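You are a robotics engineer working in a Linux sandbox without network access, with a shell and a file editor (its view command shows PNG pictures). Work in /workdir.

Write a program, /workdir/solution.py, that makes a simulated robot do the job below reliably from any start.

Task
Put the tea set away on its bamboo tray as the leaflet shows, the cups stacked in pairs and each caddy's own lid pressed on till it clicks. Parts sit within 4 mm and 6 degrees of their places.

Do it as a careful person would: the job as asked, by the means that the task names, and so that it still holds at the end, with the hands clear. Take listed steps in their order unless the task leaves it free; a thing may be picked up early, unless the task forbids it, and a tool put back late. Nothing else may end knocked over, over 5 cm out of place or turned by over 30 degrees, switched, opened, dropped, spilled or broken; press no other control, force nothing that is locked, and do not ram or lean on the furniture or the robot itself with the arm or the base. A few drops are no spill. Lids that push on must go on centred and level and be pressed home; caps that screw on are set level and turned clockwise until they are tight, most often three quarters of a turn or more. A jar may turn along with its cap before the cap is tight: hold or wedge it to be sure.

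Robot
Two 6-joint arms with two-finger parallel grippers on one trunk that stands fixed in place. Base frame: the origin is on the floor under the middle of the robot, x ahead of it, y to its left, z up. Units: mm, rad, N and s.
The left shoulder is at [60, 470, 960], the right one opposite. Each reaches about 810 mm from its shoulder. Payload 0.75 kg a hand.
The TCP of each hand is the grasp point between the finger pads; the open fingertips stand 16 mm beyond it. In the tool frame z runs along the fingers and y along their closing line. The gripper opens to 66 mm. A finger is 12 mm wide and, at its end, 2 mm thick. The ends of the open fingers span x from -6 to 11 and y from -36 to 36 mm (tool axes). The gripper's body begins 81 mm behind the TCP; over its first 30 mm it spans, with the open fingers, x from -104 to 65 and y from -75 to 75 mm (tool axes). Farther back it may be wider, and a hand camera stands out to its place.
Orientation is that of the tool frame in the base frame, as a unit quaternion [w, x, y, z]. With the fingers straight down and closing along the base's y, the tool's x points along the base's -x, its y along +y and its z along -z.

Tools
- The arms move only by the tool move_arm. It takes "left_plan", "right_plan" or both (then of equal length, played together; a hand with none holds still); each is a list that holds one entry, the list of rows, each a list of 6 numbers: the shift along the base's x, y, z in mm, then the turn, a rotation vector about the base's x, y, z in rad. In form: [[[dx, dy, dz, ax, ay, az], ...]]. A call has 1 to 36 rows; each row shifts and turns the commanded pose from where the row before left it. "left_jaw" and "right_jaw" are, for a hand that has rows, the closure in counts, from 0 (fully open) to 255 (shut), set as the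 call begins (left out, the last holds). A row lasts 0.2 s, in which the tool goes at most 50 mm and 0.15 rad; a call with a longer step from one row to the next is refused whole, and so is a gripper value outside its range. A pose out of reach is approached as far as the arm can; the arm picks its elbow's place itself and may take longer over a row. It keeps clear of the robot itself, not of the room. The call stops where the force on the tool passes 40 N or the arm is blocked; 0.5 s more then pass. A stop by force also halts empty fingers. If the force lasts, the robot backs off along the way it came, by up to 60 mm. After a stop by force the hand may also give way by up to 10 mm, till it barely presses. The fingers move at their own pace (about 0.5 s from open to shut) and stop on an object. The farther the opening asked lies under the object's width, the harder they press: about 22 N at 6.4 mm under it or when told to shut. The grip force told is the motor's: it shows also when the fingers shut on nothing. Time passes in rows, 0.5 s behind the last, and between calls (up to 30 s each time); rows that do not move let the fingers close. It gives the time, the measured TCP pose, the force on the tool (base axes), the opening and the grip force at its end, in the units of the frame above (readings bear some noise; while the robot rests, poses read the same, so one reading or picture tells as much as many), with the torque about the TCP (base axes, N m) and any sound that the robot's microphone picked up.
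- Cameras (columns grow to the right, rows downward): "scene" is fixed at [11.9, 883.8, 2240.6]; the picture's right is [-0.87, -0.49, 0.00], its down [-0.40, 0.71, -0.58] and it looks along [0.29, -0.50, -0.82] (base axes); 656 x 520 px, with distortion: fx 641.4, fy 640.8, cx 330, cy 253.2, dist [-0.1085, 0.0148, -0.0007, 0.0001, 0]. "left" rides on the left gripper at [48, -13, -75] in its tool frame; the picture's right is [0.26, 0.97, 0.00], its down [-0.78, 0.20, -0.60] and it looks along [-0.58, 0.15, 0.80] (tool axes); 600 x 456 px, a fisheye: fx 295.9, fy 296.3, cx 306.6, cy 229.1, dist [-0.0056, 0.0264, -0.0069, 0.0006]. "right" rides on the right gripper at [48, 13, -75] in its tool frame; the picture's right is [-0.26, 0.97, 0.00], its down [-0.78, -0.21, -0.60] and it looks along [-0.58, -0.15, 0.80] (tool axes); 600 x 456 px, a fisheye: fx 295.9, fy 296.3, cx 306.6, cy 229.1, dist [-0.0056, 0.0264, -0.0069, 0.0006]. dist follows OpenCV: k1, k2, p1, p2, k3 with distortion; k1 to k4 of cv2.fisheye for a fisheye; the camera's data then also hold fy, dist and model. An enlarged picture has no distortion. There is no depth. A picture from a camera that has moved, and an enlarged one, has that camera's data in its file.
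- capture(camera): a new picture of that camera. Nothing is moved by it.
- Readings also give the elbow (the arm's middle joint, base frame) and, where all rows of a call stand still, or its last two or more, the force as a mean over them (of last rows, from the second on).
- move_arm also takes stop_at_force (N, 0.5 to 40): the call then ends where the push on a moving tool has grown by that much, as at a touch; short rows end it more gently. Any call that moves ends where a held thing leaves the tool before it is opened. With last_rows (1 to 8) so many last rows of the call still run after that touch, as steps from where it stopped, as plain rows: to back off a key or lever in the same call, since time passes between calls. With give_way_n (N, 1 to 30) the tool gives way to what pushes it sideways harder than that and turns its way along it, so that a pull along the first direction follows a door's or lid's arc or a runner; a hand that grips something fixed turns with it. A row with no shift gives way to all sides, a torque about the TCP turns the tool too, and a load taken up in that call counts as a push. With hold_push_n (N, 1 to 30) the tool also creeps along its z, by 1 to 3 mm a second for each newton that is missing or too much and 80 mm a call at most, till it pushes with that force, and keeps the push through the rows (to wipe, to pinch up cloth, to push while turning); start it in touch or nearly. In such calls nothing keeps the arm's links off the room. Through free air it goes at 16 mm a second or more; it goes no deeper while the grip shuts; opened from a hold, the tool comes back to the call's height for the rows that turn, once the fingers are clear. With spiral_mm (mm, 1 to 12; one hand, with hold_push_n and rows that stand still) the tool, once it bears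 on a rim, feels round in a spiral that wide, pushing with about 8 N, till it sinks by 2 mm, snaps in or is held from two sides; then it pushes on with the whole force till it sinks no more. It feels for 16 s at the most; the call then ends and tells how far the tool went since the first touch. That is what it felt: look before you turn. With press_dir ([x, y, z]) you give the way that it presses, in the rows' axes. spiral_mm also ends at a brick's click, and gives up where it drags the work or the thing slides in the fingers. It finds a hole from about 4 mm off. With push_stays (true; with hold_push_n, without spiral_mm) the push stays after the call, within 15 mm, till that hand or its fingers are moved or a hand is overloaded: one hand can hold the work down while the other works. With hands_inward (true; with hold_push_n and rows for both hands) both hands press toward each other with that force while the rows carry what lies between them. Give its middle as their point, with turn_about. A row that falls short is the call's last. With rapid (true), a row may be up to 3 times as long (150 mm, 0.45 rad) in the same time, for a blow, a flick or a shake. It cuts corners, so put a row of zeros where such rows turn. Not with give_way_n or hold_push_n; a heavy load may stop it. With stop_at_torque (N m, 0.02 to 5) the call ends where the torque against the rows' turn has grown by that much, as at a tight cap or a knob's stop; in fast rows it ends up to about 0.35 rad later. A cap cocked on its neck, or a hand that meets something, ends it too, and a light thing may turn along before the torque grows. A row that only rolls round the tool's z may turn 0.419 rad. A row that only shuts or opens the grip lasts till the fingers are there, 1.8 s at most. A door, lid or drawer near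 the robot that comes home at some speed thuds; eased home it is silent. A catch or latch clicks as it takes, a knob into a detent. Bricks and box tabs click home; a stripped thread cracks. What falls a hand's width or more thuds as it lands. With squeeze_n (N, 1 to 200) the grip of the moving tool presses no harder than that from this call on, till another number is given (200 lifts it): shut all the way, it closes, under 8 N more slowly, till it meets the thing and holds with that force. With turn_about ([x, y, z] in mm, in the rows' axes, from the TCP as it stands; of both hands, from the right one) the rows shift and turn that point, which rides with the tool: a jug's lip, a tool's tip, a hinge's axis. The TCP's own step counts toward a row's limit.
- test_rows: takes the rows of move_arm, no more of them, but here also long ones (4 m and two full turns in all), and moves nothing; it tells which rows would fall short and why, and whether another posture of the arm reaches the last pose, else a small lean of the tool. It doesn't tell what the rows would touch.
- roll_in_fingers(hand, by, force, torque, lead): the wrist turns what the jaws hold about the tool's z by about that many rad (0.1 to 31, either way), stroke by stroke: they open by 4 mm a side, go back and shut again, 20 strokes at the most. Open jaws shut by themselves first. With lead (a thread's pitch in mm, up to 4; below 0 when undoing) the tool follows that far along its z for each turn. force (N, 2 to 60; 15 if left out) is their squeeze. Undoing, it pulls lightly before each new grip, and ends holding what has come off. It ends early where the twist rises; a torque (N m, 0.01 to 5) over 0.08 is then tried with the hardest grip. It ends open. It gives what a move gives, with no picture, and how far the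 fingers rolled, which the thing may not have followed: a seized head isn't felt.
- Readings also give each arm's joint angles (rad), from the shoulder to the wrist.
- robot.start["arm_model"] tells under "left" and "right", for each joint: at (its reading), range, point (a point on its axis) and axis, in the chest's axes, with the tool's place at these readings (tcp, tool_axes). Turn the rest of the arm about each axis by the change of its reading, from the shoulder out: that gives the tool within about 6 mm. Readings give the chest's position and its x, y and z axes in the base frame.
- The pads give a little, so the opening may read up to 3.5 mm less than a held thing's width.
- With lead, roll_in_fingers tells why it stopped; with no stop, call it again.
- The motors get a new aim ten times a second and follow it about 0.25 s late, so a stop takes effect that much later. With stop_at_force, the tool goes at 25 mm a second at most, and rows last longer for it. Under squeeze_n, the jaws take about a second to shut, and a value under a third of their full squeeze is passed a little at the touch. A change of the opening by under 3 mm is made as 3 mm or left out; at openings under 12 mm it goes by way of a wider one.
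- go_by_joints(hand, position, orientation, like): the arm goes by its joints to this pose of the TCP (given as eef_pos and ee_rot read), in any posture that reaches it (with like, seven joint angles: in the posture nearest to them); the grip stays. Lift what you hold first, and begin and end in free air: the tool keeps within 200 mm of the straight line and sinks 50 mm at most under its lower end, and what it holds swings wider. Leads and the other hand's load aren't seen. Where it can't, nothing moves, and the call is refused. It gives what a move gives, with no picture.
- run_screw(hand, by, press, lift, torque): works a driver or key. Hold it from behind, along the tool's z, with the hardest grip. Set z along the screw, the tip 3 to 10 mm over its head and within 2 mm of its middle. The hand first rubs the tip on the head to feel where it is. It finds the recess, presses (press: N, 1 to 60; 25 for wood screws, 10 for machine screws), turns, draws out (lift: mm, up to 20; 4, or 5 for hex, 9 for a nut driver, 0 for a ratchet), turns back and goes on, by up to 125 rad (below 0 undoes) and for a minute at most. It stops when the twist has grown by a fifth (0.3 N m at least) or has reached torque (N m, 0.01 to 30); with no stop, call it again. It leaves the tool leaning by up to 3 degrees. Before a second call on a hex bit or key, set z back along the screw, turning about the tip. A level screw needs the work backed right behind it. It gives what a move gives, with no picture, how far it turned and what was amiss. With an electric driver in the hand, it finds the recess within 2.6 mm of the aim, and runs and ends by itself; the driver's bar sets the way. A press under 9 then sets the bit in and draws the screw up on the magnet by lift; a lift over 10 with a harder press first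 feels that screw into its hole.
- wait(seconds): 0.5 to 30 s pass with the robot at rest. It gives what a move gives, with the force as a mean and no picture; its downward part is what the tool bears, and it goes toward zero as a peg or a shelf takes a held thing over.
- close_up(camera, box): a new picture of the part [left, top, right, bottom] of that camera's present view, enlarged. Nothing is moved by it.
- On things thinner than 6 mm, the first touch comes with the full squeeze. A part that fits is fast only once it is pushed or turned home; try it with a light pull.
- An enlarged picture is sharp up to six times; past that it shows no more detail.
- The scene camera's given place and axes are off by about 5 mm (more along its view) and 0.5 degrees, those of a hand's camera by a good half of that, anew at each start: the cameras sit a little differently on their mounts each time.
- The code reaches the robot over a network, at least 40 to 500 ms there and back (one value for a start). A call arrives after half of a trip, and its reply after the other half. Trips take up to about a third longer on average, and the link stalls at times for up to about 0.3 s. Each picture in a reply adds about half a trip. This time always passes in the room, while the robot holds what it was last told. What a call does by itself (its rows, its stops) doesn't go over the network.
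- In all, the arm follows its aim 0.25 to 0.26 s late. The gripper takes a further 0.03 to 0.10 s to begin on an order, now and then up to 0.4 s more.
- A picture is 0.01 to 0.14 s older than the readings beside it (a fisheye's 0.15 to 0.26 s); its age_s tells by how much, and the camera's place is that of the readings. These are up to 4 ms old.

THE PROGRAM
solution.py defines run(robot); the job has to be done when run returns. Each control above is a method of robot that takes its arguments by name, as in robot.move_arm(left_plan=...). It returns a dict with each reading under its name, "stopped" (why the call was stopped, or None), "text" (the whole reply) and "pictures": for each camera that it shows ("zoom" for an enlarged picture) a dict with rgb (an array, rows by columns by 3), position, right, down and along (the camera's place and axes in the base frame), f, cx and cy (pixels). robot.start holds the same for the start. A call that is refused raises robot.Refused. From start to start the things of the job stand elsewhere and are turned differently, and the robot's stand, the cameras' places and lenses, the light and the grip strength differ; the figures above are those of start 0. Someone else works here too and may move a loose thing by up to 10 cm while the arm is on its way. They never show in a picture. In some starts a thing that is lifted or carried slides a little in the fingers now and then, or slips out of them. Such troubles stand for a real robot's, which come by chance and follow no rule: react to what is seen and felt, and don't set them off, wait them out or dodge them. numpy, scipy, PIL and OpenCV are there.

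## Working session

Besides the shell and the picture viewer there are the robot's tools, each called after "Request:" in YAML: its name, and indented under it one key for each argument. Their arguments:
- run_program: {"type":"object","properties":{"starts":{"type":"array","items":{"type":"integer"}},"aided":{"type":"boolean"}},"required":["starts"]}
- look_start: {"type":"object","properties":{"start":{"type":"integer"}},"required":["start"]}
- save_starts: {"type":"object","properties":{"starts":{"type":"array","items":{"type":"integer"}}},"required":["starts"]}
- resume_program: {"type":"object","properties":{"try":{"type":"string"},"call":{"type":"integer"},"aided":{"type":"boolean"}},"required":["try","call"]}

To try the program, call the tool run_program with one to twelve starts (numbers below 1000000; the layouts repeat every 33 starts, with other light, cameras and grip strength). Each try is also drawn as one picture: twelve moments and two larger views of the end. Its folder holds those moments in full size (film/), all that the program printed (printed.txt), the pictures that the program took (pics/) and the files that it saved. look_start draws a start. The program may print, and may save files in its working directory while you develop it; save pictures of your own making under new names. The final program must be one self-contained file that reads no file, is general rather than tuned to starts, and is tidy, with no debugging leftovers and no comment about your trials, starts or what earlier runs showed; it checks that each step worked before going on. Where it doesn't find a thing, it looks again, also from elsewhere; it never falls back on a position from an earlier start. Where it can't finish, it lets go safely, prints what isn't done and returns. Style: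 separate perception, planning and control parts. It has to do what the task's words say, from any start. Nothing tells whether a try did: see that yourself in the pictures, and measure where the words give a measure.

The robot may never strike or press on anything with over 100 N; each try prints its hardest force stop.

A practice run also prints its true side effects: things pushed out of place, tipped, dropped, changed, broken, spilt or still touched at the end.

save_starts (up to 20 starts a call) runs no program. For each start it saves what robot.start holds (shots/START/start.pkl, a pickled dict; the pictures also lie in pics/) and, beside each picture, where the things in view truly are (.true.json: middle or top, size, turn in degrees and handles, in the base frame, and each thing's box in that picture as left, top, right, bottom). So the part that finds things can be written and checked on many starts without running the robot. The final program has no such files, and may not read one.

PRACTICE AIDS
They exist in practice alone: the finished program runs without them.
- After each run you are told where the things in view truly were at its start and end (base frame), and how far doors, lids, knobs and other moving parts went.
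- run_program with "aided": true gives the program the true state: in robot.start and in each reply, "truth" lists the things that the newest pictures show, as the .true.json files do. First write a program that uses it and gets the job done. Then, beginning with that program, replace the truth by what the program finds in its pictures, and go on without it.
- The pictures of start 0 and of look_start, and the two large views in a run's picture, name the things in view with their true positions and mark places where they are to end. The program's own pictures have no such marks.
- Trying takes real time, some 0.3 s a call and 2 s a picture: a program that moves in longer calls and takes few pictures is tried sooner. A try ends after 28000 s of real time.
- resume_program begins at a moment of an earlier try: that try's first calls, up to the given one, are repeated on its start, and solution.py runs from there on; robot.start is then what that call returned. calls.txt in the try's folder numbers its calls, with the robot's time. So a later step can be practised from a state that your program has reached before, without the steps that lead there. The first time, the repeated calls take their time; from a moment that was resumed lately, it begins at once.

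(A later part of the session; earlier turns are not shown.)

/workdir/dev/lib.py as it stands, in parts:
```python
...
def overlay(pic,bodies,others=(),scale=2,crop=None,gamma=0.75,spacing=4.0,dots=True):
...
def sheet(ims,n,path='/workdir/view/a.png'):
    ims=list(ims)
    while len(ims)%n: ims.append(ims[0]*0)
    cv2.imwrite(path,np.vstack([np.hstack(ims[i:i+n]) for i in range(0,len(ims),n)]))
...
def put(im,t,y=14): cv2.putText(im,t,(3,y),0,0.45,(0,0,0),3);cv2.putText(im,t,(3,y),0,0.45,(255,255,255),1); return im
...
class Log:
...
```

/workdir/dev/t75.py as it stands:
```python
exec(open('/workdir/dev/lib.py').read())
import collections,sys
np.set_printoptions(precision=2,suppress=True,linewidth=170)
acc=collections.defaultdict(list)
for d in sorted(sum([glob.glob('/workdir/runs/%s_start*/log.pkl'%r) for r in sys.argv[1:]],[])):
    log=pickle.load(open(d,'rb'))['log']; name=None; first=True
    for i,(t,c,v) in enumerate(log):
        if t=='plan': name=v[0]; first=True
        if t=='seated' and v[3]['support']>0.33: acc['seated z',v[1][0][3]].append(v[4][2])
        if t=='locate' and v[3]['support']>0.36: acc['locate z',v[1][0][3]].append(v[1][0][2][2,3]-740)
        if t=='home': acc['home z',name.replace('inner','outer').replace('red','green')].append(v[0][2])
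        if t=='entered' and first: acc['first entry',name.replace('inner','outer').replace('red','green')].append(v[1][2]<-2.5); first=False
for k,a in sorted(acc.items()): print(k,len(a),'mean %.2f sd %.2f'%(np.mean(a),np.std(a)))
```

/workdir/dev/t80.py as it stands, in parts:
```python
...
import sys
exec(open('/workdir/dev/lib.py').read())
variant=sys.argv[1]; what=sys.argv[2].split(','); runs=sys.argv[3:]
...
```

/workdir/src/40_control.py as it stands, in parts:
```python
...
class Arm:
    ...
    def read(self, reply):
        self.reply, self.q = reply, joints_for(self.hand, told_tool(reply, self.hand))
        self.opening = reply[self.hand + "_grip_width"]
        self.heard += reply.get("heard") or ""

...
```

Request:
run_program:
  starts: [198,204,207,211,216,217,218,219,220,221,222]

```text
start 198: the program ran to its end; ended at 1078 s after 543 calls; force stops 0; side effects: none; picture: runs/028_start198/film.png
truly, at the start (base frame, mm): bamboo tea tray middle [537.0, -55.0, 753.0], turned -91.0 degrees; small clay pot middle [628.0, 179.0, 765.0], turned 174.0 degrees; steel infuser middle [723.0, 286.0, 759.0], turned -41.0 degrees; clay pot lid middle [454.0, 241.0, 753.0], turned -105.0 degrees; small pitcher middle [389.0, 321.0, 771.0], turned 7.0 degrees; tasting cup middle [397.0, -21.0, 756.0], turned 31.0 degrees; tasting cup middle [343.0, 193.0, 756.0], turned -154.0 degrees; tasting cup middle [399.0, 114.0, 756.0], turned 155.0 degrees; tasting cup middle [328.0, -117.0, 756.0], turned -112.0 degrees; green caddy middle [649.0, -225.0, 771.0], turned 101.0 degrees; red caddy middle [431.0, -238.0, 771.0], turned 178.0 degrees; green caddy lid middle [404.0, -171.0, 748.0], turned 20.0 degrees; red caddy lid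 middle [565.0, -282.0, 748.0], turned -151.0 degrees; battery candle middle [438.0, 415.0, 775.0], turned -90.0 degrees; candle cup middle [423.0, 485.0, 757.0], turned -90.0 degrees
truly, at the end (base frame, mm): bamboo tea tray middle [538.0, -56.0, 753.0], turned -91.0 degrees; small clay pot middle [578.0, -2.0, 775.0], turned -93.0 degrees; steel infuser middle [577.0, -2.0, 789.0], turned -71.0 degrees; clay pot lid middle [578.0, -2.0, 816.0], turned -59.0 degrees; small pitcher middle [574.0, -122.0, 781.0], turned -92.0 degrees; tasting cup middle [494.0, -27.0, 766.0], turned 27.0 degrees; tasting cup middle [497.0, 35.0, 790.0], turned 152.0 degrees; tasting cup middle [496.0, 35.0, 766.0], turned 144.0 degrees; tasting cup middle [494.0, -28.0, 790.0], turned -91.0 degrees; green caddy middle [494.0, -88.0, 781.0], turned 129.0 degrees; red caddy middle [493.0, -147.0, 781.0], turned -151.0 degrees; green caddy lid middle [494.0, -88.0, 808.0], turned 32.0 degrees; red caddy lid middle [493.0, -147.0, 808.0], turned -135.0 degrees; gourd finial middle [358.0, 525.0, 759.0], turned -90.0 degrees; battery candle middle [438.0, 415.0, 775.0], turned -90.0 degrees; candle cup middle [423.0, 485.0, 757.0], turned -90.0 degrees
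Taking stock again: the outer cup has shifted too far to reach its seat
The tea set is put away.
calls 543 pics 167 cpu 157 MB 326

start 204: the program ran to its end; ended at 838 s after 521 calls; force stops 0; side effects: none; picture: runs/028_start204/film.png
truly, at the start (base frame, mm): bamboo tea tray middle [538.0, 23.0, 753.0], turned -90.0 degrees; small clay pot middle [548.0, 240.0, 765.0], turned -50.0 degrees; steel infuser middle [398.0, 96.0, 759.0], turned -157.0 degrees; clay pot lid middle [566.0, -164.0, 753.0], turned 84.0 degrees; small pitcher middle [425.0, 269.0, 771.0], turned -156.0 degrees; tasting cup middle [404.0, 173.0, 756.0], turned -168.0 degrees; tasting cup middle [367.0, -89.0, 756.0], turned -85.0 degrees; tasting cup middle [394.0, -267.0, 756.0], turned -173.0 degrees; tasting cup middle [316.0, -314.0, 756.0], turned 145.0 degrees; green caddy middle [478.0, -263.0, 771.0], turned 144.0 degrees; red caddy middle [669.0, -198.0, 771.0], turned 114.0 degrees; green caddy lid middle [430.0, -164.0, 748.0], turned -45.0 degrees; red caddy lid middle [420.0, -347.0, 748.0], turned 44.0 degrees; battery candle middle [438.0, 365.0, 775.0], turned -90.0 degrees; candle cup middle [423.0, 435.0, 757.0], turned -90.0 degrees
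truly, at the end (base frame, mm): bamboo tea tray middle [538.0, 23.0, 753.0], turned -90.0 degrees; small clay pot middle [576.0, 79.0, 775.0], turned -91.0 degrees; steel infuser middle [575.0, 79.0, 789.0], turned -120.0 degrees; clay pot lid middle [575.0, 80.0, 816.0], turned 107.0 degrees; small pitcher middle [575.0, -43.0, 781.0], turned -88.0 degrees; tasting cup middle [494.0, 114.0, 766.0], turned -168.0 degrees; tasting cup middle [495.0, 50.0, 766.0], turned -64.0 degrees; tasting cup middle [494.0, 51.0, 790.0], turned -107.0 degrees; tasting cup middle [495.0, 114.0, 790.0], turned -174.0 degrees; green caddy middle [493.0, -9.0, 781.0], turned -148.0 degrees; red caddy middle [493.0, -71.0, 781.0], turned 150.0 degrees; green caddy lid middle [493.0, -9.0, 808.0], turned -82.0 degrees; red caddy lid middle [493.0, -71.0, 808.0], turned 35.0 degrees; gourd finial middle [358.0, 475.0, 759.0], turned -90.0 degrees; battery candle middle [438.0, 365.0, 775.0], turned -90.0 degrees; candle cup middle [423.0, 435.0, 757.0], turned -90.0 degrees
The tea set is put away.
calls 521 pics 144 cpu 139 MB 281

start 207: the program ran to its end; ended at 1171 s after 542 calls; force stops 0; side effects: none; picture: runs/028_start207/film.png
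truly, at the start (base frame, mm): bamboo tea tray middle [543.0, -55.0, 753.0], turned -90.0 degrees; small clay pot middle [397.0, 37.0, 765.0], turned 95.0 degrees; steel infuser middle [547.0, 116.0, 759.0], turned -3.0 degrees; clay pot lid middle [492.0, 305.0, 753.0], turned 102.0 degrees; small pitcher middle [327.0, 259.0, 771.0], turned -79.0 degrees; tasting cup middle [356.0, 180.0, 756.0], turned -30.0 degrees; tasting cup middle [550.0, 217.0, 756.0], turned 4.0 degrees; tasting cup middle [413.0, -73.0, 756.0], turned 123.0 degrees; tasting cup middle [365.0, -206.0, 756.0], turned -18.0 degrees; green caddy middle [602.0, -266.0, 771.0], turned 90.0 degrees; red caddy middle [512.0, -287.0, 771.0], turned -88.0 degrees; green caddy lid middle [434.0, -310.0, 748.0], turned -77.0 degrees; red caddy lid middle [727.0, -334.0, 748.0], turned 108.0 degrees; battery candle middle [438.0, 365.0, 775.0], turned -90.0 degrees; candle cup middle [423.0, 435.0, 757.0], turned -90.0 degrees
truly, at the end (base frame, mm): bamboo tea tray middle [543.0, -55.0, 753.0], turned -90.0 degrees; small clay pot middle [582.0, -1.0, 775.0], turned -93.0 degrees; steel infuser middle [580.0, -1.0, 789.0], turned 22.0 degrees; clay pot lid middle [581.0, -2.0, 816.0], turned 27.0 degrees; small pitcher middle [579.0, -121.0, 781.0], turned -90.0 degrees; tasting cup middle [500.0, 35.0, 766.0], turned -59.0 degrees; tasting cup middle [500.0, 34.0, 790.0], turned -23.0 degrees; tasting cup middle [498.0, -26.0, 766.0], turned 133.0 degrees; tasting cup middle [497.0, -26.0, 790.0], turned 30.0 degrees; green caddy middle [499.0, -88.0, 781.0], turned 125.0 degrees; red caddy middle [498.0, -147.0, 781.0], turned -47.0 degrees; green caddy lid middle [499.0, -88.0, 808.0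], turned -60.0 degrees; red caddy lid middle [498.0, -147.0, 808.0], turned 43.0 degrees; gourd finial middle [358.0, 475.0, 759.0], turned -90.0 degrees; battery candle middle [438.0, 365.0, 775.0], turned -90.0 degrees; candle cup middle [423.0, 435.0, 757.0], turned -90.0 degrees
Taking stock again: the fingers did not close on the outer cup
The tea set is put away.
calls 542 pics 167 cpu 162 MB 332

start 211: the program ran to its end; ended at 1108 s after 573 calls; force stops 0; side effects: none; picture: runs/028_start211/film.png
truly, at the start (base frame, mm): bamboo tea tray middle [578.0, 63.0, 753.0], turned 96.0 degrees; small clay pot middle [711.0, 356.0, 765.0], turned 76.0 degrees; steel infuser middle [417.0, 69.0, 759.0], turned -63.0 degrees; clay pot lid middle [313.0, 144.0, 753.0], turned -132.0 degrees; small pitcher middle [438.0, 266.0, 771.0], turned 115.0 degrees; tasting cup middle [593.0, 265.0, 756.0], turned -97.0 degrees; tasting cup middle [396.0, -36.0, 756.0], turned 54.0 degrees; tasting cup middle [401.0, 354.0, 756.0], turned -65.0 degrees; tasting cup middle [295.0, -138.0, 756.0], turned -155.0 degrees; green caddy middle [636.0, -165.0, 771.0], turned -1.0 degrees; red caddy middle [464.0, -127.0, 771.0], turned 91.0 degrees; green caddy lid middle [384.0, -164.0, 748.0], turned 85.0 degrees; red caddy lid middle [546.0, -170.0, 748.0], turned -45.0 degrees
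truly, at the end (base frame, mm): bamboo tea tray middle [550.0, 62.0, 753.0], turned 96.0 degrees; small clay pot middle [517.0, 1.0, 775.0], turned 95.0 degrees; steel infuser middle [517.0, 1.0, 789.0], turned -91.0 degrees; clay pot lid middle [517.0, 1.0, 816.0], turned -79.0 degrees; small pitcher middle [507.0, 122.0, 781.0], turned 96.0 degrees; tasting cup middle [597.0, 37.0, 790.0], turned -85.0 degrees; tasting cup middle [604.0, -22.0, 790.0], turned 85.0 degrees; tasting cup middle [597.0, 37.0, 766.0], turned -144.0 degrees; tasting cup middle [604.0, -23.0, 766.0], turned 151.0 degrees; green caddy middle [590.0, 100.0, 781.0], turned 24.0 degrees; red caddy middle [584.0, 159.0, 781.0], turned 108.0 degrees; green caddy lid middle [590.0, 100.0, 808.0], turned 85.0 degrees; red caddy lid middle [584.0, 159.0, 808.0], turned 9.0 degrees; battery candle middle [438.0, 465.0, 775.0], turned -90.0 degrees; gourd finial middle [358.0, 575.0, 759.0], turned -90.0 degrees
Taking stock again: the pot is not where it was
The tea set is put away.
calls 573 pics 174 cpu 247 MB 329

start 216: the program ran to its end; ended at 893 s after 503 calls; force stops 0; side effects: none; picture: runs/028_start216/film.png
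truly, at the start (base frame, mm): bamboo tea tray middle [482.0, -33.0, 753.0], turned -89.0 degrees; small clay pot middle [612.0, 192.0, 765.0], turned -14.0 degrees; steel infuser middle [334.0, 239.0, 759.0], turned 173.0 degrees; clay pot lid middle [604.0, 280.0, 753.0], turned 159.0 degrees; small pitcher middle [386.0, 339.0, 771.0], turned 3.0 degrees; tasting cup middle [529.0, 301.0, 756.0], turned 86.0 degrees; tasting cup middle [313.0, 131.0, 756.0], turned -108.0 degrees; tasting cup middle [306.0, -79.0, 756.0], turned -176.0 degrees; tasting cup middle [350.0, -174.0, 756.0], turned -74.0 degrees; green caddy middle [555.0, -248.0, 771.0], turned 113.0 degrees; red caddy middle [434.0, -225.0, 771.0], turned -40.0 degrees; green caddy lid middle [624.0, -212.0, 748.0], turned -2.0 degrees; red caddy lid middle [336.0, -316.0, 748.0], turned -27.0 degrees; battery candle middle [388.0, 415.0, 775.0], turned -90.0 degrees
truly, at the end (base frame, mm): bamboo tea tray middle [481.0, -33.0, 753.0], turned -89.0 degrees; small clay pot middle [519.0, 22.0, 775.0], turned -91.0 degrees; steel infuser middle [519.0, 21.0, 789.0], turned -140.0 degrees; clay pot lid middle [519.0, 21.0, 816.0], turned 129.0 degrees; small pitcher middle [520.0, -99.0, 781.0], turned -88.0 degrees; tasting cup middle [436.0, 55.0, 790.0], turned 58.0 degrees; tasting cup middle [436.0, 55.0, 766.0], turned -99.0 degrees; tasting cup middle [436.0, -6.0, 766.0], turned -169.0 degrees; tasting cup middle [436.0, -6.0, 790.0], turned -72.0 degrees; green caddy middle [437.0, -68.0, 781.0], turned 150.0 degrees; red caddy middle [440.0, -127.0, 781.0], turned -8.0 degrees; green caddy lid middle [437.0, -68.0, 808.0], turned 85.0 degrees; red caddy lid middle [440.0, -127.0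, 808.0], turned -18.0 degrees; battery candle middle [388.0, 415.0, 775.0], turned -90.0 degrees; candle cup middle [373.0, 485.0, 757.0], turned -90.0 degrees
The tea set is put away.
calls 503 pics 144 cpu 128 MB 279

start 217: the program ran to its end; ended at 765 s after 409 calls; force stops 0; side effects: none; picture: runs/028_start217/film.png
truly, at the start (base frame, mm): bamboo tea tray middle [521.0, 82.0, 753.0], turned -84.0 degrees; small clay pot middle [575.0, 296.0, 765.0], turned -56.0 degrees; steel infuser middle [370.0, 170.0, 759.0], turned -42.0 degrees; clay pot lid middle [324.0, 462.0, 753.0], turned -100.0 degrees; small pitcher middle [413.0, 306.0, 771.0], turned 114.0 degrees; tasting cup middle [533.0, 411.0, 756.0], turned -153.0 degrees; tasting cup middle [360.0, 58.0, 756.0], turned -105.0 degrees; tasting cup middle [288.0, -30.0, 756.0], turned -93.0 degrees; tasting cup middle [623.0, -98.0, 756.0], turned -175.0 degrees; green caddy middle [323.0, -194.0, 771.0], turned 174.0 degrees; red caddy middle [430.0, -127.0, 771.0], turned 21.0 degrees; green caddy lid middle [373.0, -16.0, 748.0], turned -16.0 degrees; red caddy lid middle [526.0, -156.0, 748.0], turned -128.0 degrees; battery candle middle [388.0, 515.0, 775.0], turned -90.0 degrees; candle cup middle [373.0, 585.0, 757.0], turned -90.0 degrees; lantern roof middle [528.0, 590.0, 772.0], turned -80.0 degrees
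truly, at the end (base frame, mm): bamboo tea tray middle [520.0, 83.0, 753.0], turned -85.0 degrees; small clay pot middle [553.0, 142.0, 775.0], turned -85.0 degrees; steel infuser middle [554.0, 140.0, 789.0], turned -37.0 degrees; clay pot lid middle [553.0, 141.0, 816.0], turned 176.0 degrees; small pitcher middle [563.0, 23.0, 781.0], turned -83.0 degrees; tasting cup middle [468.0, 170.0, 766.0], turned 175.0 degrees; tasting cup middle [473.0, 107.0, 766.0], turned -93.0 degrees; tasting cup middle [468.0, 169.0, 790.0], turned -88.0 degrees; tasting cup middle [473.0, 106.0, 790.0], turned -164.0 degrees; green caddy middle [479.0, 47.0, 781.0], turned 154.0 degrees; red caddy middle [484.0, -14.0, 781.0], turned 28.0 degrees; green caddy lid middle [479.0, 47.0, 808.0], turned -5.0 degrees; red caddy lid middle [484.0, -14.0, 808.0], turned -116.0 degrees; battery candle middle [388.0, 515.0, 775.0], turned -90.0 degrees; gourd finial middle [308.0, 625.0, 759.0], turned -90.0 degrees; candle cup middle [373.0, 585.0, 757.0], turned -90.0 degrees
The tea set is put away.
calls 409 pics 122 cpu 118 MB 276

start 218: the program ran to its end; ended at 794 s after 475 calls; force stops 0; side effects: none; picture: runs/028_start218/film.png
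truly, at the start (base frame, mm): bamboo tea tray middle [465.0, -37.0, 753.0], turned -91.0 degrees; small clay pot middle [585.0, 184.0, 765.0], turned 60.0 degrees; steel infuser middle [278.0, 26.0, 759.0], turned 71.0 degrees; clay pot lid middle [540.0, 283.0, 753.0], turned 4.0 degrees; small pitcher middle [360.0, 249.0, 771.0], turned -107.0 degrees; tasting cup middle [282.0, 133.0, 756.0], turned -70.0 degrees; tasting cup middle [463.0, 184.0, 756.0], turned -22.0 degrees; tasting cup middle [319.0, -178.0, 756.0], turned 16.0 degrees; tasting cup middle [415.0, -360.0, 756.0], turned 152.0 degrees; green caddy middle [588.0, -317.0, 771.0], turned -56.0 degrees; red caddy middle [599.0, -173.0, 771.0], turned -10.0 degrees; green caddy lid middle [320.0, -102.0, 748.0], turned 60.0 degrees; red caddy lid middle [383.0, -259.0, 748.0], turned -119.0 degrees; battery candle middle [388.0, 365.0, 775.0], turned -90.0 degrees; leaflet middle [771.0, -61.0, 873.0], turned -84.0 degrees
truly, at the end (base frame, mm): bamboo tea tray middle [465.0, -37.0, 753.0], turned -91.0 degrees; small clay pot middle [505.0, 17.0, 775.0], turned -89.0 degrees; steel infuser middle [506.0, 16.0, 789.0], turned 159.0 degrees; clay pot lid middle [507.0, 16.0, 816.0], turned 7.0 degrees; small pitcher middle [501.0, -104.0, 781.0], turned -90.0 degrees; tasting cup middle [424.0, 54.0, 790.0], turned -83.0 degrees; tasting cup middle [423.0, 54.0, 766.0], turned -28.0 degrees; tasting cup middle [421.0, -9.0, 766.0], turned 28.0 degrees; tasting cup middle [422.0, -9.0, 790.0], turned 162.0 degrees; green caddy middle [421.0, -69.0, 781.0], turned -7.0 degrees; red caddy middle [419.0, -129.0, 781.0], turned 7.0 degrees; green caddy lid middle [421.0, -69.0, 808.0], turned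 65.0 degrees; red caddy lid middle [419.0, -129.0, 808.0], turned -101.0 degrees; gourd finial middle [308.0, 475.0, 759.0], turned -90.0 degrees; battery candle middle [388.0, 365.0, 775.0], turned -90.0 degrees; candle cup middle [373.0, 435.0, 757.0], turned -90.0 degrees
The tea set is put away.
calls 475 pics 144 cpu 131 MB 280

start 219: the program ran to its end; ended at 745 s after 436 calls; force stops 0; side effects: none; picture: runs/028_start219/film.png
truly, at the start (base frame, mm): bamboo tea tray middle [517.0, 22.0, 753.0], turned -91.0 degrees; small clay pot middle [515.0, 265.0, 765.0], turned 86.0 degrees; steel infuser middle [319.0, 49.0, 759.0], turned 45.0 degrees; clay pot lid middle [407.0, 213.0, 753.0], turned 77.0 degrees; small pitcher middle [395.0, 289.0, 771.0], turned -96.0 degrees; tasting cup middle [292.0, 321.0, 756.0], turned 120.0 degrees; tasting cup middle [287.0, -33.0, 756.0], turned -40.0 degrees; tasting cup middle [407.0, -230.0, 756.0], turned -31.0 degrees; tasting cup middle [376.0, -84.0, 756.0], turned -112.0 degrees; green caddy middle [501.0, -164.0, 771.0], turned 28.0 degrees; red caddy middle [626.0, -290.0, 771.0], turned 61.0 degrees; green caddy lid middle [419.0, -335.0, 748.0], turned 26.0 degrees; red caddy lid middle [315.0, -211.0, 748.0], turned 107.0 degrees; battery candle middle [388.0, 415.0, 775.0], turned -90.0 degrees
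truly, at the end (base frame, mm): bamboo tea tray middle [517.0, 22.0, 753.0], turned -91.0 degrees; small clay pot middle [555.0, 78.0, 775.0], turned -89.0 degrees; steel infuser middle [556.0, 78.0, 789.0], turned 91.0 degrees; clay pot lid middle [557.0, 78.0, 816.0], turned 117.0 degrees; small pitcher middle [553.0, -44.0, 781.0], turned -90.0 degrees; tasting cup middle [475.0, 113.0, 766.0], turned 112.0 degrees; tasting cup middle [474.0, 51.0, 766.0], turned -48.0 degrees; tasting cup middle [476.0, 113.0, 790.0], turned 9.0 degrees; tasting cup middle [474.0, 51.0, 790.0], turned -96.0 degrees; green caddy middle [471.0, -10.0, 781.0], turned 43.0 degrees; red caddy middle [471.0, -70.0, 781.0], turned 97.0 degrees; green caddy lid middle [471.0, -10.0, 808.0], turned 1.0 degrees; red caddy lid middle [471.0, -70.0, 808.0], turned 69.0 degrees; battery candle middle [388.0, 415.0, 775.0], turned -90.0 degrees; candle cup middle [373.0, 485.0, 757.0], turned -90.0 degrees
The tea set is put away.
calls 436 pics 129 cpu 128 MB 285

start 220: the program ran to its end; ended at 889 s after 509 calls; force stops 0; side effects: none; picture: runs/028_start220/film.png
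truly, at the start (base frame, mm): bamboo tea tray middle [581.0, -49.0, 753.0], turned -82.0 degrees; small clay pot middle [607.0, 156.0, 765.0], turned -95.0 degrees; steel infuser middle [399.0, -27.0, 759.0], turned 107.0 degrees; clay pot lid middle [400.0, 176.0, 753.0], turned 128.0 degrees; small pitcher middle [396.0, 87.0, 771.0], turned 5.0 degrees; tasting cup middle [620.0, 299.0, 756.0], turned -10.0 degrees; tasting cup middle [297.0, 154.0, 756.0], turned 94.0 degrees; tasting cup middle [516.0, 183.0, 756.0], turned -93.0 degrees; tasting cup middle [316.0, -129.0, 756.0], turned 51.0 degrees; green caddy middle [597.0, -289.0, 771.0], turned 149.0 degrees; red caddy middle [505.0, -297.0, 771.0], turned 151.0 degrees; green caddy lid middle [414.0, -329.0, 748.0], turned -36.0 degrees; red caddy lid middle [421.0, -107.0, 748.0], turned 65.0 degrees; battery candle middle [438.0, 365.0, 775.0], turned -90.0 degrees
truly, at the end (base frame, mm): bamboo tea tray middle [581.0, -49.0, 753.0], turned -82.0 degrees; small clay pot middle [612.0, 10.0, 775.0], turned -84.0 degrees; steel infuser middle [611.0, 9.0, 789.0], turned 86.0 degrees; clay pot lid middle [611.0, 9.0, 816.0], turned 173.0 degrees; small pitcher middle [627.0, -110.0, 781.0], turned -82.0 degrees; tasting cup middle [525.0, 33.0, 790.0], turned -31.0 degrees; tasting cup middle [533.0, -27.0, 790.0], turned 55.0 degrees; tasting cup middle [526.0, 34.0, 766.0], turned -85.0 degrees; tasting cup middle [533.0, -27.0, 766.0], turned 0.0 degrees; green caddy middle [542.0, -88.0, 781.0], turned -173.0 degrees; red caddy middle [549.0, -148.0, 781.0], turned -169.0 degrees; green caddy lid middle [542.0, -88.0, 808.0], turned 22.0 degrees; red caddy lid middle [549.0, -148.0, 808.0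], turned 50.0 degrees; gourd finial middle [358.0, 475.0, 759.0], turned -90.0 degrees; battery candle middle [438.0, 365.0, 775.0], turned -90.0 degrees; candle cup middle [423.0, 435.0, 757.0], turned -90.0 degrees
The tea set is put away.
calls 509 pics 138 cpu 117 MB 279

start 221: the program ran to its end; ended at 1050 s after 552 calls; force stops 0; side effects: none; picture: runs/028_start221/film.png
truly, at the start (base frame, mm): bamboo tea tray middle [522.0, 135.0, 753.0], turned -103.0 degrees; small clay pot middle [646.0, 398.0, 765.0], turned -83.0 degrees; steel infuser middle [545.0, 372.0, 759.0], turned -142.0 degrees; clay pot lid middle [446.0, 344.0, 753.0], turned -81.0 degrees; small pitcher middle [343.0, 288.0, 771.0], turned -102.0 degrees; tasting cup middle [358.0, 171.0, 756.0], turned -153.0 degrees; tasting cup middle [352.0, 394.0, 756.0], turned -90.0 degrees; tasting cup middle [355.0, 42.0, 756.0], turned 130.0 degrees; tasting cup middle [360.0, -199.0, 756.0], turned -172.0 degrees; green caddy middle [315.0, -110.0, 771.0], turned -159.0 degrees; red caddy middle [576.0, -59.0, 771.0], turned 116.0 degrees; green caddy lid middle [553.0, -205.0, 748.0], turned -38.0 degrees; red caddy lid middle [457.0, -80.0, 748.0], turned -171.0 degrees; battery candle middle [388.0, 515.0, 775.0], turned -90.0 degrees; candle cup middle [373.0, 585.0, 757.0], turned -90.0 degrees
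truly, at the end (base frame, mm): bamboo tea tray middle [522.0, 134.0, 753.0], turned -103.0 degrees; small clay pot middle [572.0, 179.0, 775.0], turned -102.0 degrees; steel infuser middle [571.0, 179.0, 789.0], turned -162.0 degrees; clay pot lid middle [572.0, 178.0, 816.0], turned -94.0 degrees; small pitcher middle [546.0, 62.0, 781.0], turned -102.0 degrees; tasting cup middle [500.0, 232.0, 766.0], turned -141.0 degrees; tasting cup middle [486.0, 171.0, 766.0], turned -113.0 degrees; tasting cup middle [499.0, 232.0, 790.0], turned 154.0 degrees; tasting cup middle [486.0, 170.0, 790.0], turned -141.0 degrees; green caddy middle [471.0, 112.0, 781.0], turned -176.0 degrees; red caddy middle [458.0, 54.0, 781.0], turned 133.0 degrees; green caddy lid middle [471.0, 112.0, 808.0], turned -12.0 degrees; red caddy lid middle [458.0, 54.0, 808.0], turned 170.0 degrees; battery candle middle [388.0, 515.0, 775.0], turned -90.0 degrees; candle cup middle [373.0, 585.0, 757.0], turned -90.0 degrees
Taking stock again: the green lid is not where it was
The tea set is put away.
calls 552 pics 163 cpu 163 MB 334

start 222: the program ran to its end; ended at 980 s after 535 calls; force stops 0; side effects: none; picture: runs/028_start222/film.png
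truly, at the start (base frame, mm): bamboo tea tray middle [541.0, -14.0, 753.0], turned -116.0 degrees; small clay pot middle [486.0, 282.0, 765.0], turned -170.0 degrees; steel infuser middle [497.0, 195.0, 759.0], turned 5.0 degrees; clay pot lid middle [596.0, 210.0, 753.0], turned 130.0 degrees; small pitcher middle [330.0, 165.0, 771.0], turned 153.0 degrees; tasting cup middle [353.0, 81.0, 756.0], turned 4.0 degrees; tasting cup middle [328.0, 10.0, 756.0], turned -87.0 degrees; tasting cup middle [635.0, -237.0, 756.0], turned -30.0 degrees; tasting cup middle [423.0, -231.0, 756.0], turned -66.0 degrees; green caddy middle [657.0, -322.0, 771.0], turned -177.0 degrees; red caddy middle [513.0, -221.0, 771.0], turned 127.0 degrees; green caddy lid middle [542.0, -341.0, 748.0], turned -126.0 degrees; red caddy lid middle [320.0, -106.0, 748.0], turned 78.0 degrees; battery candle middle [438.0, 365.0, 775.0], turned -90.0 degrees; candle cup middle [423.0, 435.0, 757.0], turned -90.0 degrees
truly, at the end (base frame, mm): bamboo tea tray middle [541.0, -14.0, 753.0], turned -116.0 degrees; small clay pot middle [599.0, 19.0, 775.0], turned -115.0 degrees; steel infuser middle [598.0, 17.0, 789.0], turned 45.0 degrees; clay pot lid middle [598.0, 17.0, 816.0], turned 153.0 degrees; small pitcher middle [547.0, -88.0, 781.0], turned -115.0 degrees; tasting cup middle [541.0, 86.0, 766.0], turned 20.0 degrees; tasting cup middle [512.0, 29.0, 766.0], turned -58.0 degrees; tasting cup middle [540.0, 86.0, 790.0], turned 5.0 degrees; tasting cup middle [512.0, 30.0, 790.0], turned -1.0 degrees; green caddy middle [487.0, -26.0, 781.0], turned -148.0 degrees; red caddy middle [461.0, -80.0, 781.0], turned 143.0 degrees; green caddy lid middle [487.0, -26.0, 808.0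], turned -97.0 degrees; red caddy lid middle [461.0, -80.0, 808.0], turned 70.0 degrees; gourd finial middle [358.0, 475.0, 759.0], turned -90.0 degrees; battery candle middle [438.0, 365.0, 775.0], turned -90.0 degrees; candle cup middle [423.0, 435.0, 757.0], turned -90.0 degrees
Taking stock again: the green caddy is not where it was
The tea set is put away.
calls 535 pics 163 cpu 169 MB 331
```

```bash
cd /workdir; cp -r src bak/src_028; python dev/sum.py 028; python dev/t75.py 028 | head -8; grep -n -B14 -A3 "mishap" runs/028_start198/notes.txt | cut -c1-130;  grep -n -B8 -A5 "mishap" runs/028_start207/notes.txt | cut -c1-130
```

```text
028_start198 125:borne6 outer cup 2.6; 126:slide outer cup [ 2 -3  1 -7 -6  0]; 131:MISHAP the outer cup has shifted too far to reach its sea; 132:ASIDE outer cup
028_start204 72:borne6 infuser 3.9; 238:3rd entry green caddy; 318:seat red lid [ 0.3 -0.6  2.6] tilt 2
028_start207 115:MISHAP the fingers did not close on the outer cup; 304:seat red lid [-0.4  0.3  3.3] tilt 6
028_start211 10:locate pot sup0.12; 10:strange 747; 11:MISHAP the pot is not where it was; 75:borne6 infuser 2.6; 82:locate pot lid sup0.37; 221:3rd entry green caddy; 321:seat red lid [0.5 0.3 2.7] tilt 3
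028_start216 248:slide green lid [  0   0 -23  -1   0   0]; 282:seat red lid [ 2.  -0.5  4. ] tilt 9; 288:slide red lid [ 1  2 -3  4 -1  1]; 301:in hand red lid sup0.38; 304:seat red lid [ 0.9 -1.9  4.8] tilt 5; 326:seat red lid [ 1.4 -0.8  3.5] tilt 3
028_start217 
028_start218 282:seat red lid [0.6 0.5 3.8] tilt 9; 304:seat red lid [ 1.6 -0.3  3.9] tilt 9; 310:in hand red lid sup0.37; 310:slide red lid [ 2  4 -3  0  1  0]; 311:in hand red lid sup0.38; 328:seat red lid [-0.4 -1.4  3.2] tilt 4
028_start219 37:in hand pitcher sup0.37
028_start220 250:slide green lid [  1   0 -24   0   0   0]; 285:seat red lid [ 0.1 -1.3  3. ] tilt 5
028_start221 247:locate green lid sup0.02; 247:strange 198; 248:MISHAP the green lid is not where it was; 276:in hand green lid sup0.39
028_start222 203:locate green caddy sup0.00; 204:MISHAP the green caddy is not where it was
('enter', '') 156 mean 0.90 [0. 1. 1. 1. 1.]
('press', '') 44 mean 11.82 [ 6.  6. 10. 18. 22.]
('review', True) 80 mean 0.73 [0.46 0.58 0.76 0.82 0.93]
('first entry', 'green caddy') 22 mean 0.77 sd 0.42
('first entry', 'green lid') 28 mean 0.93 sd 0.26
('first entry', 'infuser') 11 mean 1.00 sd 0.00
('first entry', 'outer cup') 23 mean 0.74 sd 0.44
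('first entry', 'outer top cup') 22 mean 1.00 sd 0.00
('first entry', 'pitcher') 11 mean 1.00 sd 0.00
('first entry', 'pot') 11 mean 1.00 sd 0.00
('first entry', 'pot lid') 11 mean 0.91 sd 0.29
118-117 #232 in hand sup 0.75 n 278 [-0.1 0.0 0.1 | 0.1 0.0 0.0]
119-118 #232 tray sup 0.60 n 545 [0.2 -0.2 -0.4 | -0.1 -0.1 -0.1]
120-119 #232 aim 0.2 3.7
121-120 #237 hover [0.6 -0.1 -0.9 | 0.3 0.3 -0.1]
122-121 #238 entered [0.4 -0.1 -3.0 | 0.2 0.2 0.7]
123-122 #239 lowered [0.3 0.1 3.7 | 0.1 0.1 0.8]
124-123 #240 borne 2 [0.2 0.2 3.6 | 0.1 0.1 0.8]
125-124 #241 borne 4 [-0.4 0.9 2.9 | 0.2 0.2 1.0]
126-125 #242 borne 6 [-0.5 0.8 2.6 | 0.2 0.2 1.0]
127-126 #244 in hand sup 0.66 n 266 [2.4 -2.6 1.2 | -6.7 -6.1 -0.1]
128-127 #244 home [2.3 -2.6 5.6 | -6.5 -6.0 0.9] 9.1
129-128 #246 in hand sup 0.70 n 265 [0.2 -0.4 -0.1 | -0.6 -0.1 -0.1]
130-129 #246 tray sup 0.63 n 547 [0.8 -0.7 -0.0 | -0.1 -0.1 -0.1]
131-130 #246 aim -0.2 3.5
132:131 #246 mishap the outer cup has shifted too far to reach its seat
133-132 #248 aside outer cup [402.  52. 740.]
134-133 #250 spot 0
135-134 #252 lowered [0.3 -0.8 1.5 | -0.3 -0.1 0.3]
108-107 #217 home [-1.8 0.8 0.1 | -0.1 1.3 -0.2] 1.4
109-108 #221 tray sup 0.66 n 720 [-0.6 -0.4 -0.2 | -0.0 -0.2 0.3]
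110-109 #221 seated sup 0.78 n 134 [0.4 0.1 -0.7 | -0.2 0.2 12.0] 0.3
111-110 #221 plan outer cup left lean 15 cost 3.9 goal [500.  33. 750.]
112-111 #223 locate sup 0.86 n 171 [-0.2 0.4 1.1 | 0.0 0.0 0.0] 0
113-112 #225 locate sup 0.90 n 217 [0.2 -0.0 -0.1 | 0.0 0.0 -0.0] 0
114-113 #228 grasp [-0.4 -0.5 -0.7 | -0.2 -0.4 -0.1]
115-114 #229 closed 0.0 25.4
116:115 #229 mishap the fingers did not close on the outer cup
117-116 #269 align [(np.float64(0.66), 736), (np.float64(0.64), 864), (np.float64(0.73), 531), (np.float64(0.72), 822), (np.float6
118-117 #269 review pot lid True 0.8 [0.7 -0.2 -1.2 | -0.8 0.2 12.0] 0.8
119-118 #269 review pitcher True 0.8 [0.7 -0.9 0.5 | 0.1 -0.0 1.8] 0.1
120-119 #276 stray [640. 166. 756.] [639. 167. 757.] [ 0. -0.  1.] 375.6 0.9
121-120 #276 stock 
```

```bash
cd /workdir; python - <<'E'
exec(open('dev/lib.py').read())
ims=[]
for r,idx in (('028_start216',[282,304,326]),('028_start218',[282,304,328]),('028_start207',[304]),('028_start220',[285])):
    L=Log(r)
    for i in idx:
        v=L[i]
        ims.append((put(overlay(v[0],v[1],v[2],crop=380,scale=4),'%s %d %.2f'%(r[-3:],i,v[3]['support'])),overlay(v[0],v[1],v[2],crop=380,scale=4,dots=False)))
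sheet([a for a,b in ims[:4]]+[b for a,b in ims[:4]]+[a for a,b in ims[4:]]+[b for a,b in ims[4:]],4)
E
sed -n 264,335p runs/028_start216/notes.txt | cut -c1-110
```

```text
263 #416 locate sup 0.71 n 194 [0.3 0.6 0.8 | 0.0 0.0 0.0] 0
264 #419 grasp [0.1 0.6 -0.8 | -0.3 0.4 -0.0]
265 #420 closed 43.9 27.4
266 #422 in hand sup 0.58 n 220 [0.3 -0.1 -0.4 | -0.3 -0.1 -0.0]
267 #424 in hand sup 0.64 n 218 [-0.2 -0.0 0.0 | -0.2 0.4 0.0]
268 #424 tray sup 0.78 n 467 [0.2 0.1 0.5 | 0.0 -0.1 0.1]
269 #424 base sup 0.67 n 100 [0. 0. 0.]
270 #424 aim 0.4 0.2
271 #425 hover [0.6 0.1 0.4 | -0.3 0.0 0.2]
272 #426 in hand sup 0.55 n 216 [-0.1 0.1 -0.1 | 0.2 0.4 -0.0]
273 #426 tray sup 0.81 n 481 [-0.0 -0.1 0.2 | -0.0 -0.1 -0.0]
274 #426 base sup 0.72 n 63 [ 0.  0. -0.]
275 #426 aim 0.4 0.2
276 #430 hover [-0.0 0.6 -0.3 | 0.1 -0.2 -0.3]
277 #431 entered [0.7 0.2 -4.3 | 0.1 -0.3 -0.2]
278 #432 lowered [1.1 0.3 1.4 | 0.1 -0.3 -0.2]
279 #434 in hand sup 0.49 n 211 [-0.9 -0.5 1.0 | 1.7 -0.8 0.0]
280 #434 home [-0.2 -0.1 2.5 | 2.0 -1.0 -0.2] 2.2
281 #437 tray sup 0.69 n 699 [0.1 -0.1 0.4 | -0.0 -0.0 -0.1]
282 #437 seated sup 0.56 n 158 [2.0 -0.5 4.0 | 0.3 -10.8 100.9] 9.4
283 #437 plan red lid right lean 0 cost 2.6 goal [ 439. -125.  800.]
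284 #439 locate sup 0.51 n 134 [0.6 0.0 0.7 | 1.4 -0.7 0.3] 0
285 #442 locate sup 0.45 n 168 [-1.2 0.7 -1.2 | -0.2 3.1 -0.3] 0
286 #444 grasp [0.5 -0.1 -0.3 | 0.1 -0.2 0.1]
287 #445 closed 44.4 26.9
288 #447 in hand sup 0.56 n 210 [1.0 1.8 -2.8 | 3.7 -0.5 0.5]
289 #449 in hand sup 0.46 n 204 [0.3 0.0 -0.4 | 0.8 0.7 0.0]
290 #449 tray sup 0.76 n 478 [0.3 0.0 0.5 | -0.0 -0.1 -0.0]
291 #449 base sup 0.77 n 68 [-0.5  0.1  0. ]
292 #449 aim 0.4 0.3
293 #450 hover [-0.2 0.9 2.3 | 0.2 -0.0 -0.0]
294 #451 in hand sup 0.49 n 201 [0.1 0.1 -0.2 | 1.1 0.2 0.0]
295 #451 tray sup 0.78 n 485 [-0.5 0.1 0.6 | -0.1 -0.0 0.0]
296 #451 base sup 0.82 n 57 [-0.3  0.3  0. ]
297 #451 aim 0.4 0.3
298 #452 hover [0.4 0.3 0.6 | 0.0 0.2 -0.1]
299 #453 entered [0.4 -0.2 -5.3 | -0.2 -0.1 0.1]
300 #454 lowered [0.5 -0.2 1.7 | -0.2 -0.1 0.1]
301 #456 in hand sup 0.38 n 200 [0.2 0.2 -0.2 | 1.0 -0.2 0.1]
302 #456 home [0.5 0.1 1.3 | 0.8 -0.5 0.2] 0.8
303 #459 tray sup 0.65 n 682 [0.3 -0.0 0.4 | -0.0 -0.0 0.0]
304 #459 seated sup 0.50 n 157 [0.9 -1.9 4.8 | -4.8 -2.3 88.9] 4.8
305 #459 plan red lid right lean 10 cost 2.5 goal [ 439. -125.  800.]
306 #461 locate sup 0.46 n 138 [-0.2 -0.1 0.3 | 0.0 -1.6 0.1] 0
307 #463 locate sup 0.51 n 171 [0.2 0.4 -1.3 | 1.3 2.8 -0.2] 0
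308 #465 grasp [-0.3 -0.6 0.5 | 0.2 -0.2 -0.1]
309 #466 closed 44.2 26.9
310 #468 in hand sup 0.65 n 199 [0.2 0.6 -1.0 | 1.6 2.4 -0.2]
311 #470 in hand sup 0.74 n 199 [-0.1 0.1 -0.0 | 0.5 0.5 0.0]
312 #470 tray sup 0.64 n 568 [-0.3 -0.1 0.1 | -0.2 -0.1 -0.2]
313 #470 base sup 0.54 n 132 [-0.2 -0.  -0. ]
314 #470 aim 0.4 0.1
315 #471 hover [0.1 0.9 1.2 | 0.2 0.3 -0.1]
316 #472 in hand sup 0.67 n 199 [-0.1 -0.0 0.1 | -0.0 0.2 -0.0]
317 #472 tray sup 0.67 n 574 [0.3 -0.0 0.0 | -0.1 -0.1 0.2]
318 #472 base sup 0.48 n 101 [-0.3 -0.5 -0. ]
319 #472 aim 0.4 0.1
320 #474 hover [-0.0 -0.2 0.6 | 0.0 -0.2 0.2]
321 #475 entered [0.6 -2.4 -7.4 | -0.3 -0.1 -0.1]
322 #476 lowered [0.9 -1.4 1.6 | -0.2 -0.3 -0.1]
323 #478 in hand sup 0.57 n 201 [-0.3 -0.3 0.2 | -0.7 0.6 -0.1]
324 #478 home [1.0 -0.4 1.7 | -0.6 -0.0 -0.1] 0.7
325 #481 tray sup 0.60 n 746 [0.1 0.0 -0.0 | -0.0 -0.1 0.1]
326 #481 seated sup 0.64 n 173 [1.4 -0.8 3.5 | -3.5 0.6 97.1] 3.2
327 #483 tray sup 0.60 n 789 [-0.3 -0.1 0.1 | -0.0 -0.1 0.1]
328 #483 seated sup 0.53 n 175 [0.4 0.9 1.3 | -0.1 0.3 97.1] 0.3
329 #484 tray sup 0.61 n 818 [0.0 0.0 0.2 | -0.1 0.0 0.0]
330 #488 press 6 [ 0.4 -0.3  0.4] [0.2, -1.5, 11.2]
331 #489 reply {'heard': 'snap'} 860.2
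332 #489 press 10 [-0.5 -1.1 -0.6] [5.0, 3.3, 15.2]
333 #493 tray sup 0.65 n 818 [-0.2 -0.1 0.2 | 0.1 -0.1 0.0]
334 #493 seated sup 0.55 n 157 [0.7 0.9 0.2 | 0.0 -0.0 97.1] 0.0
```

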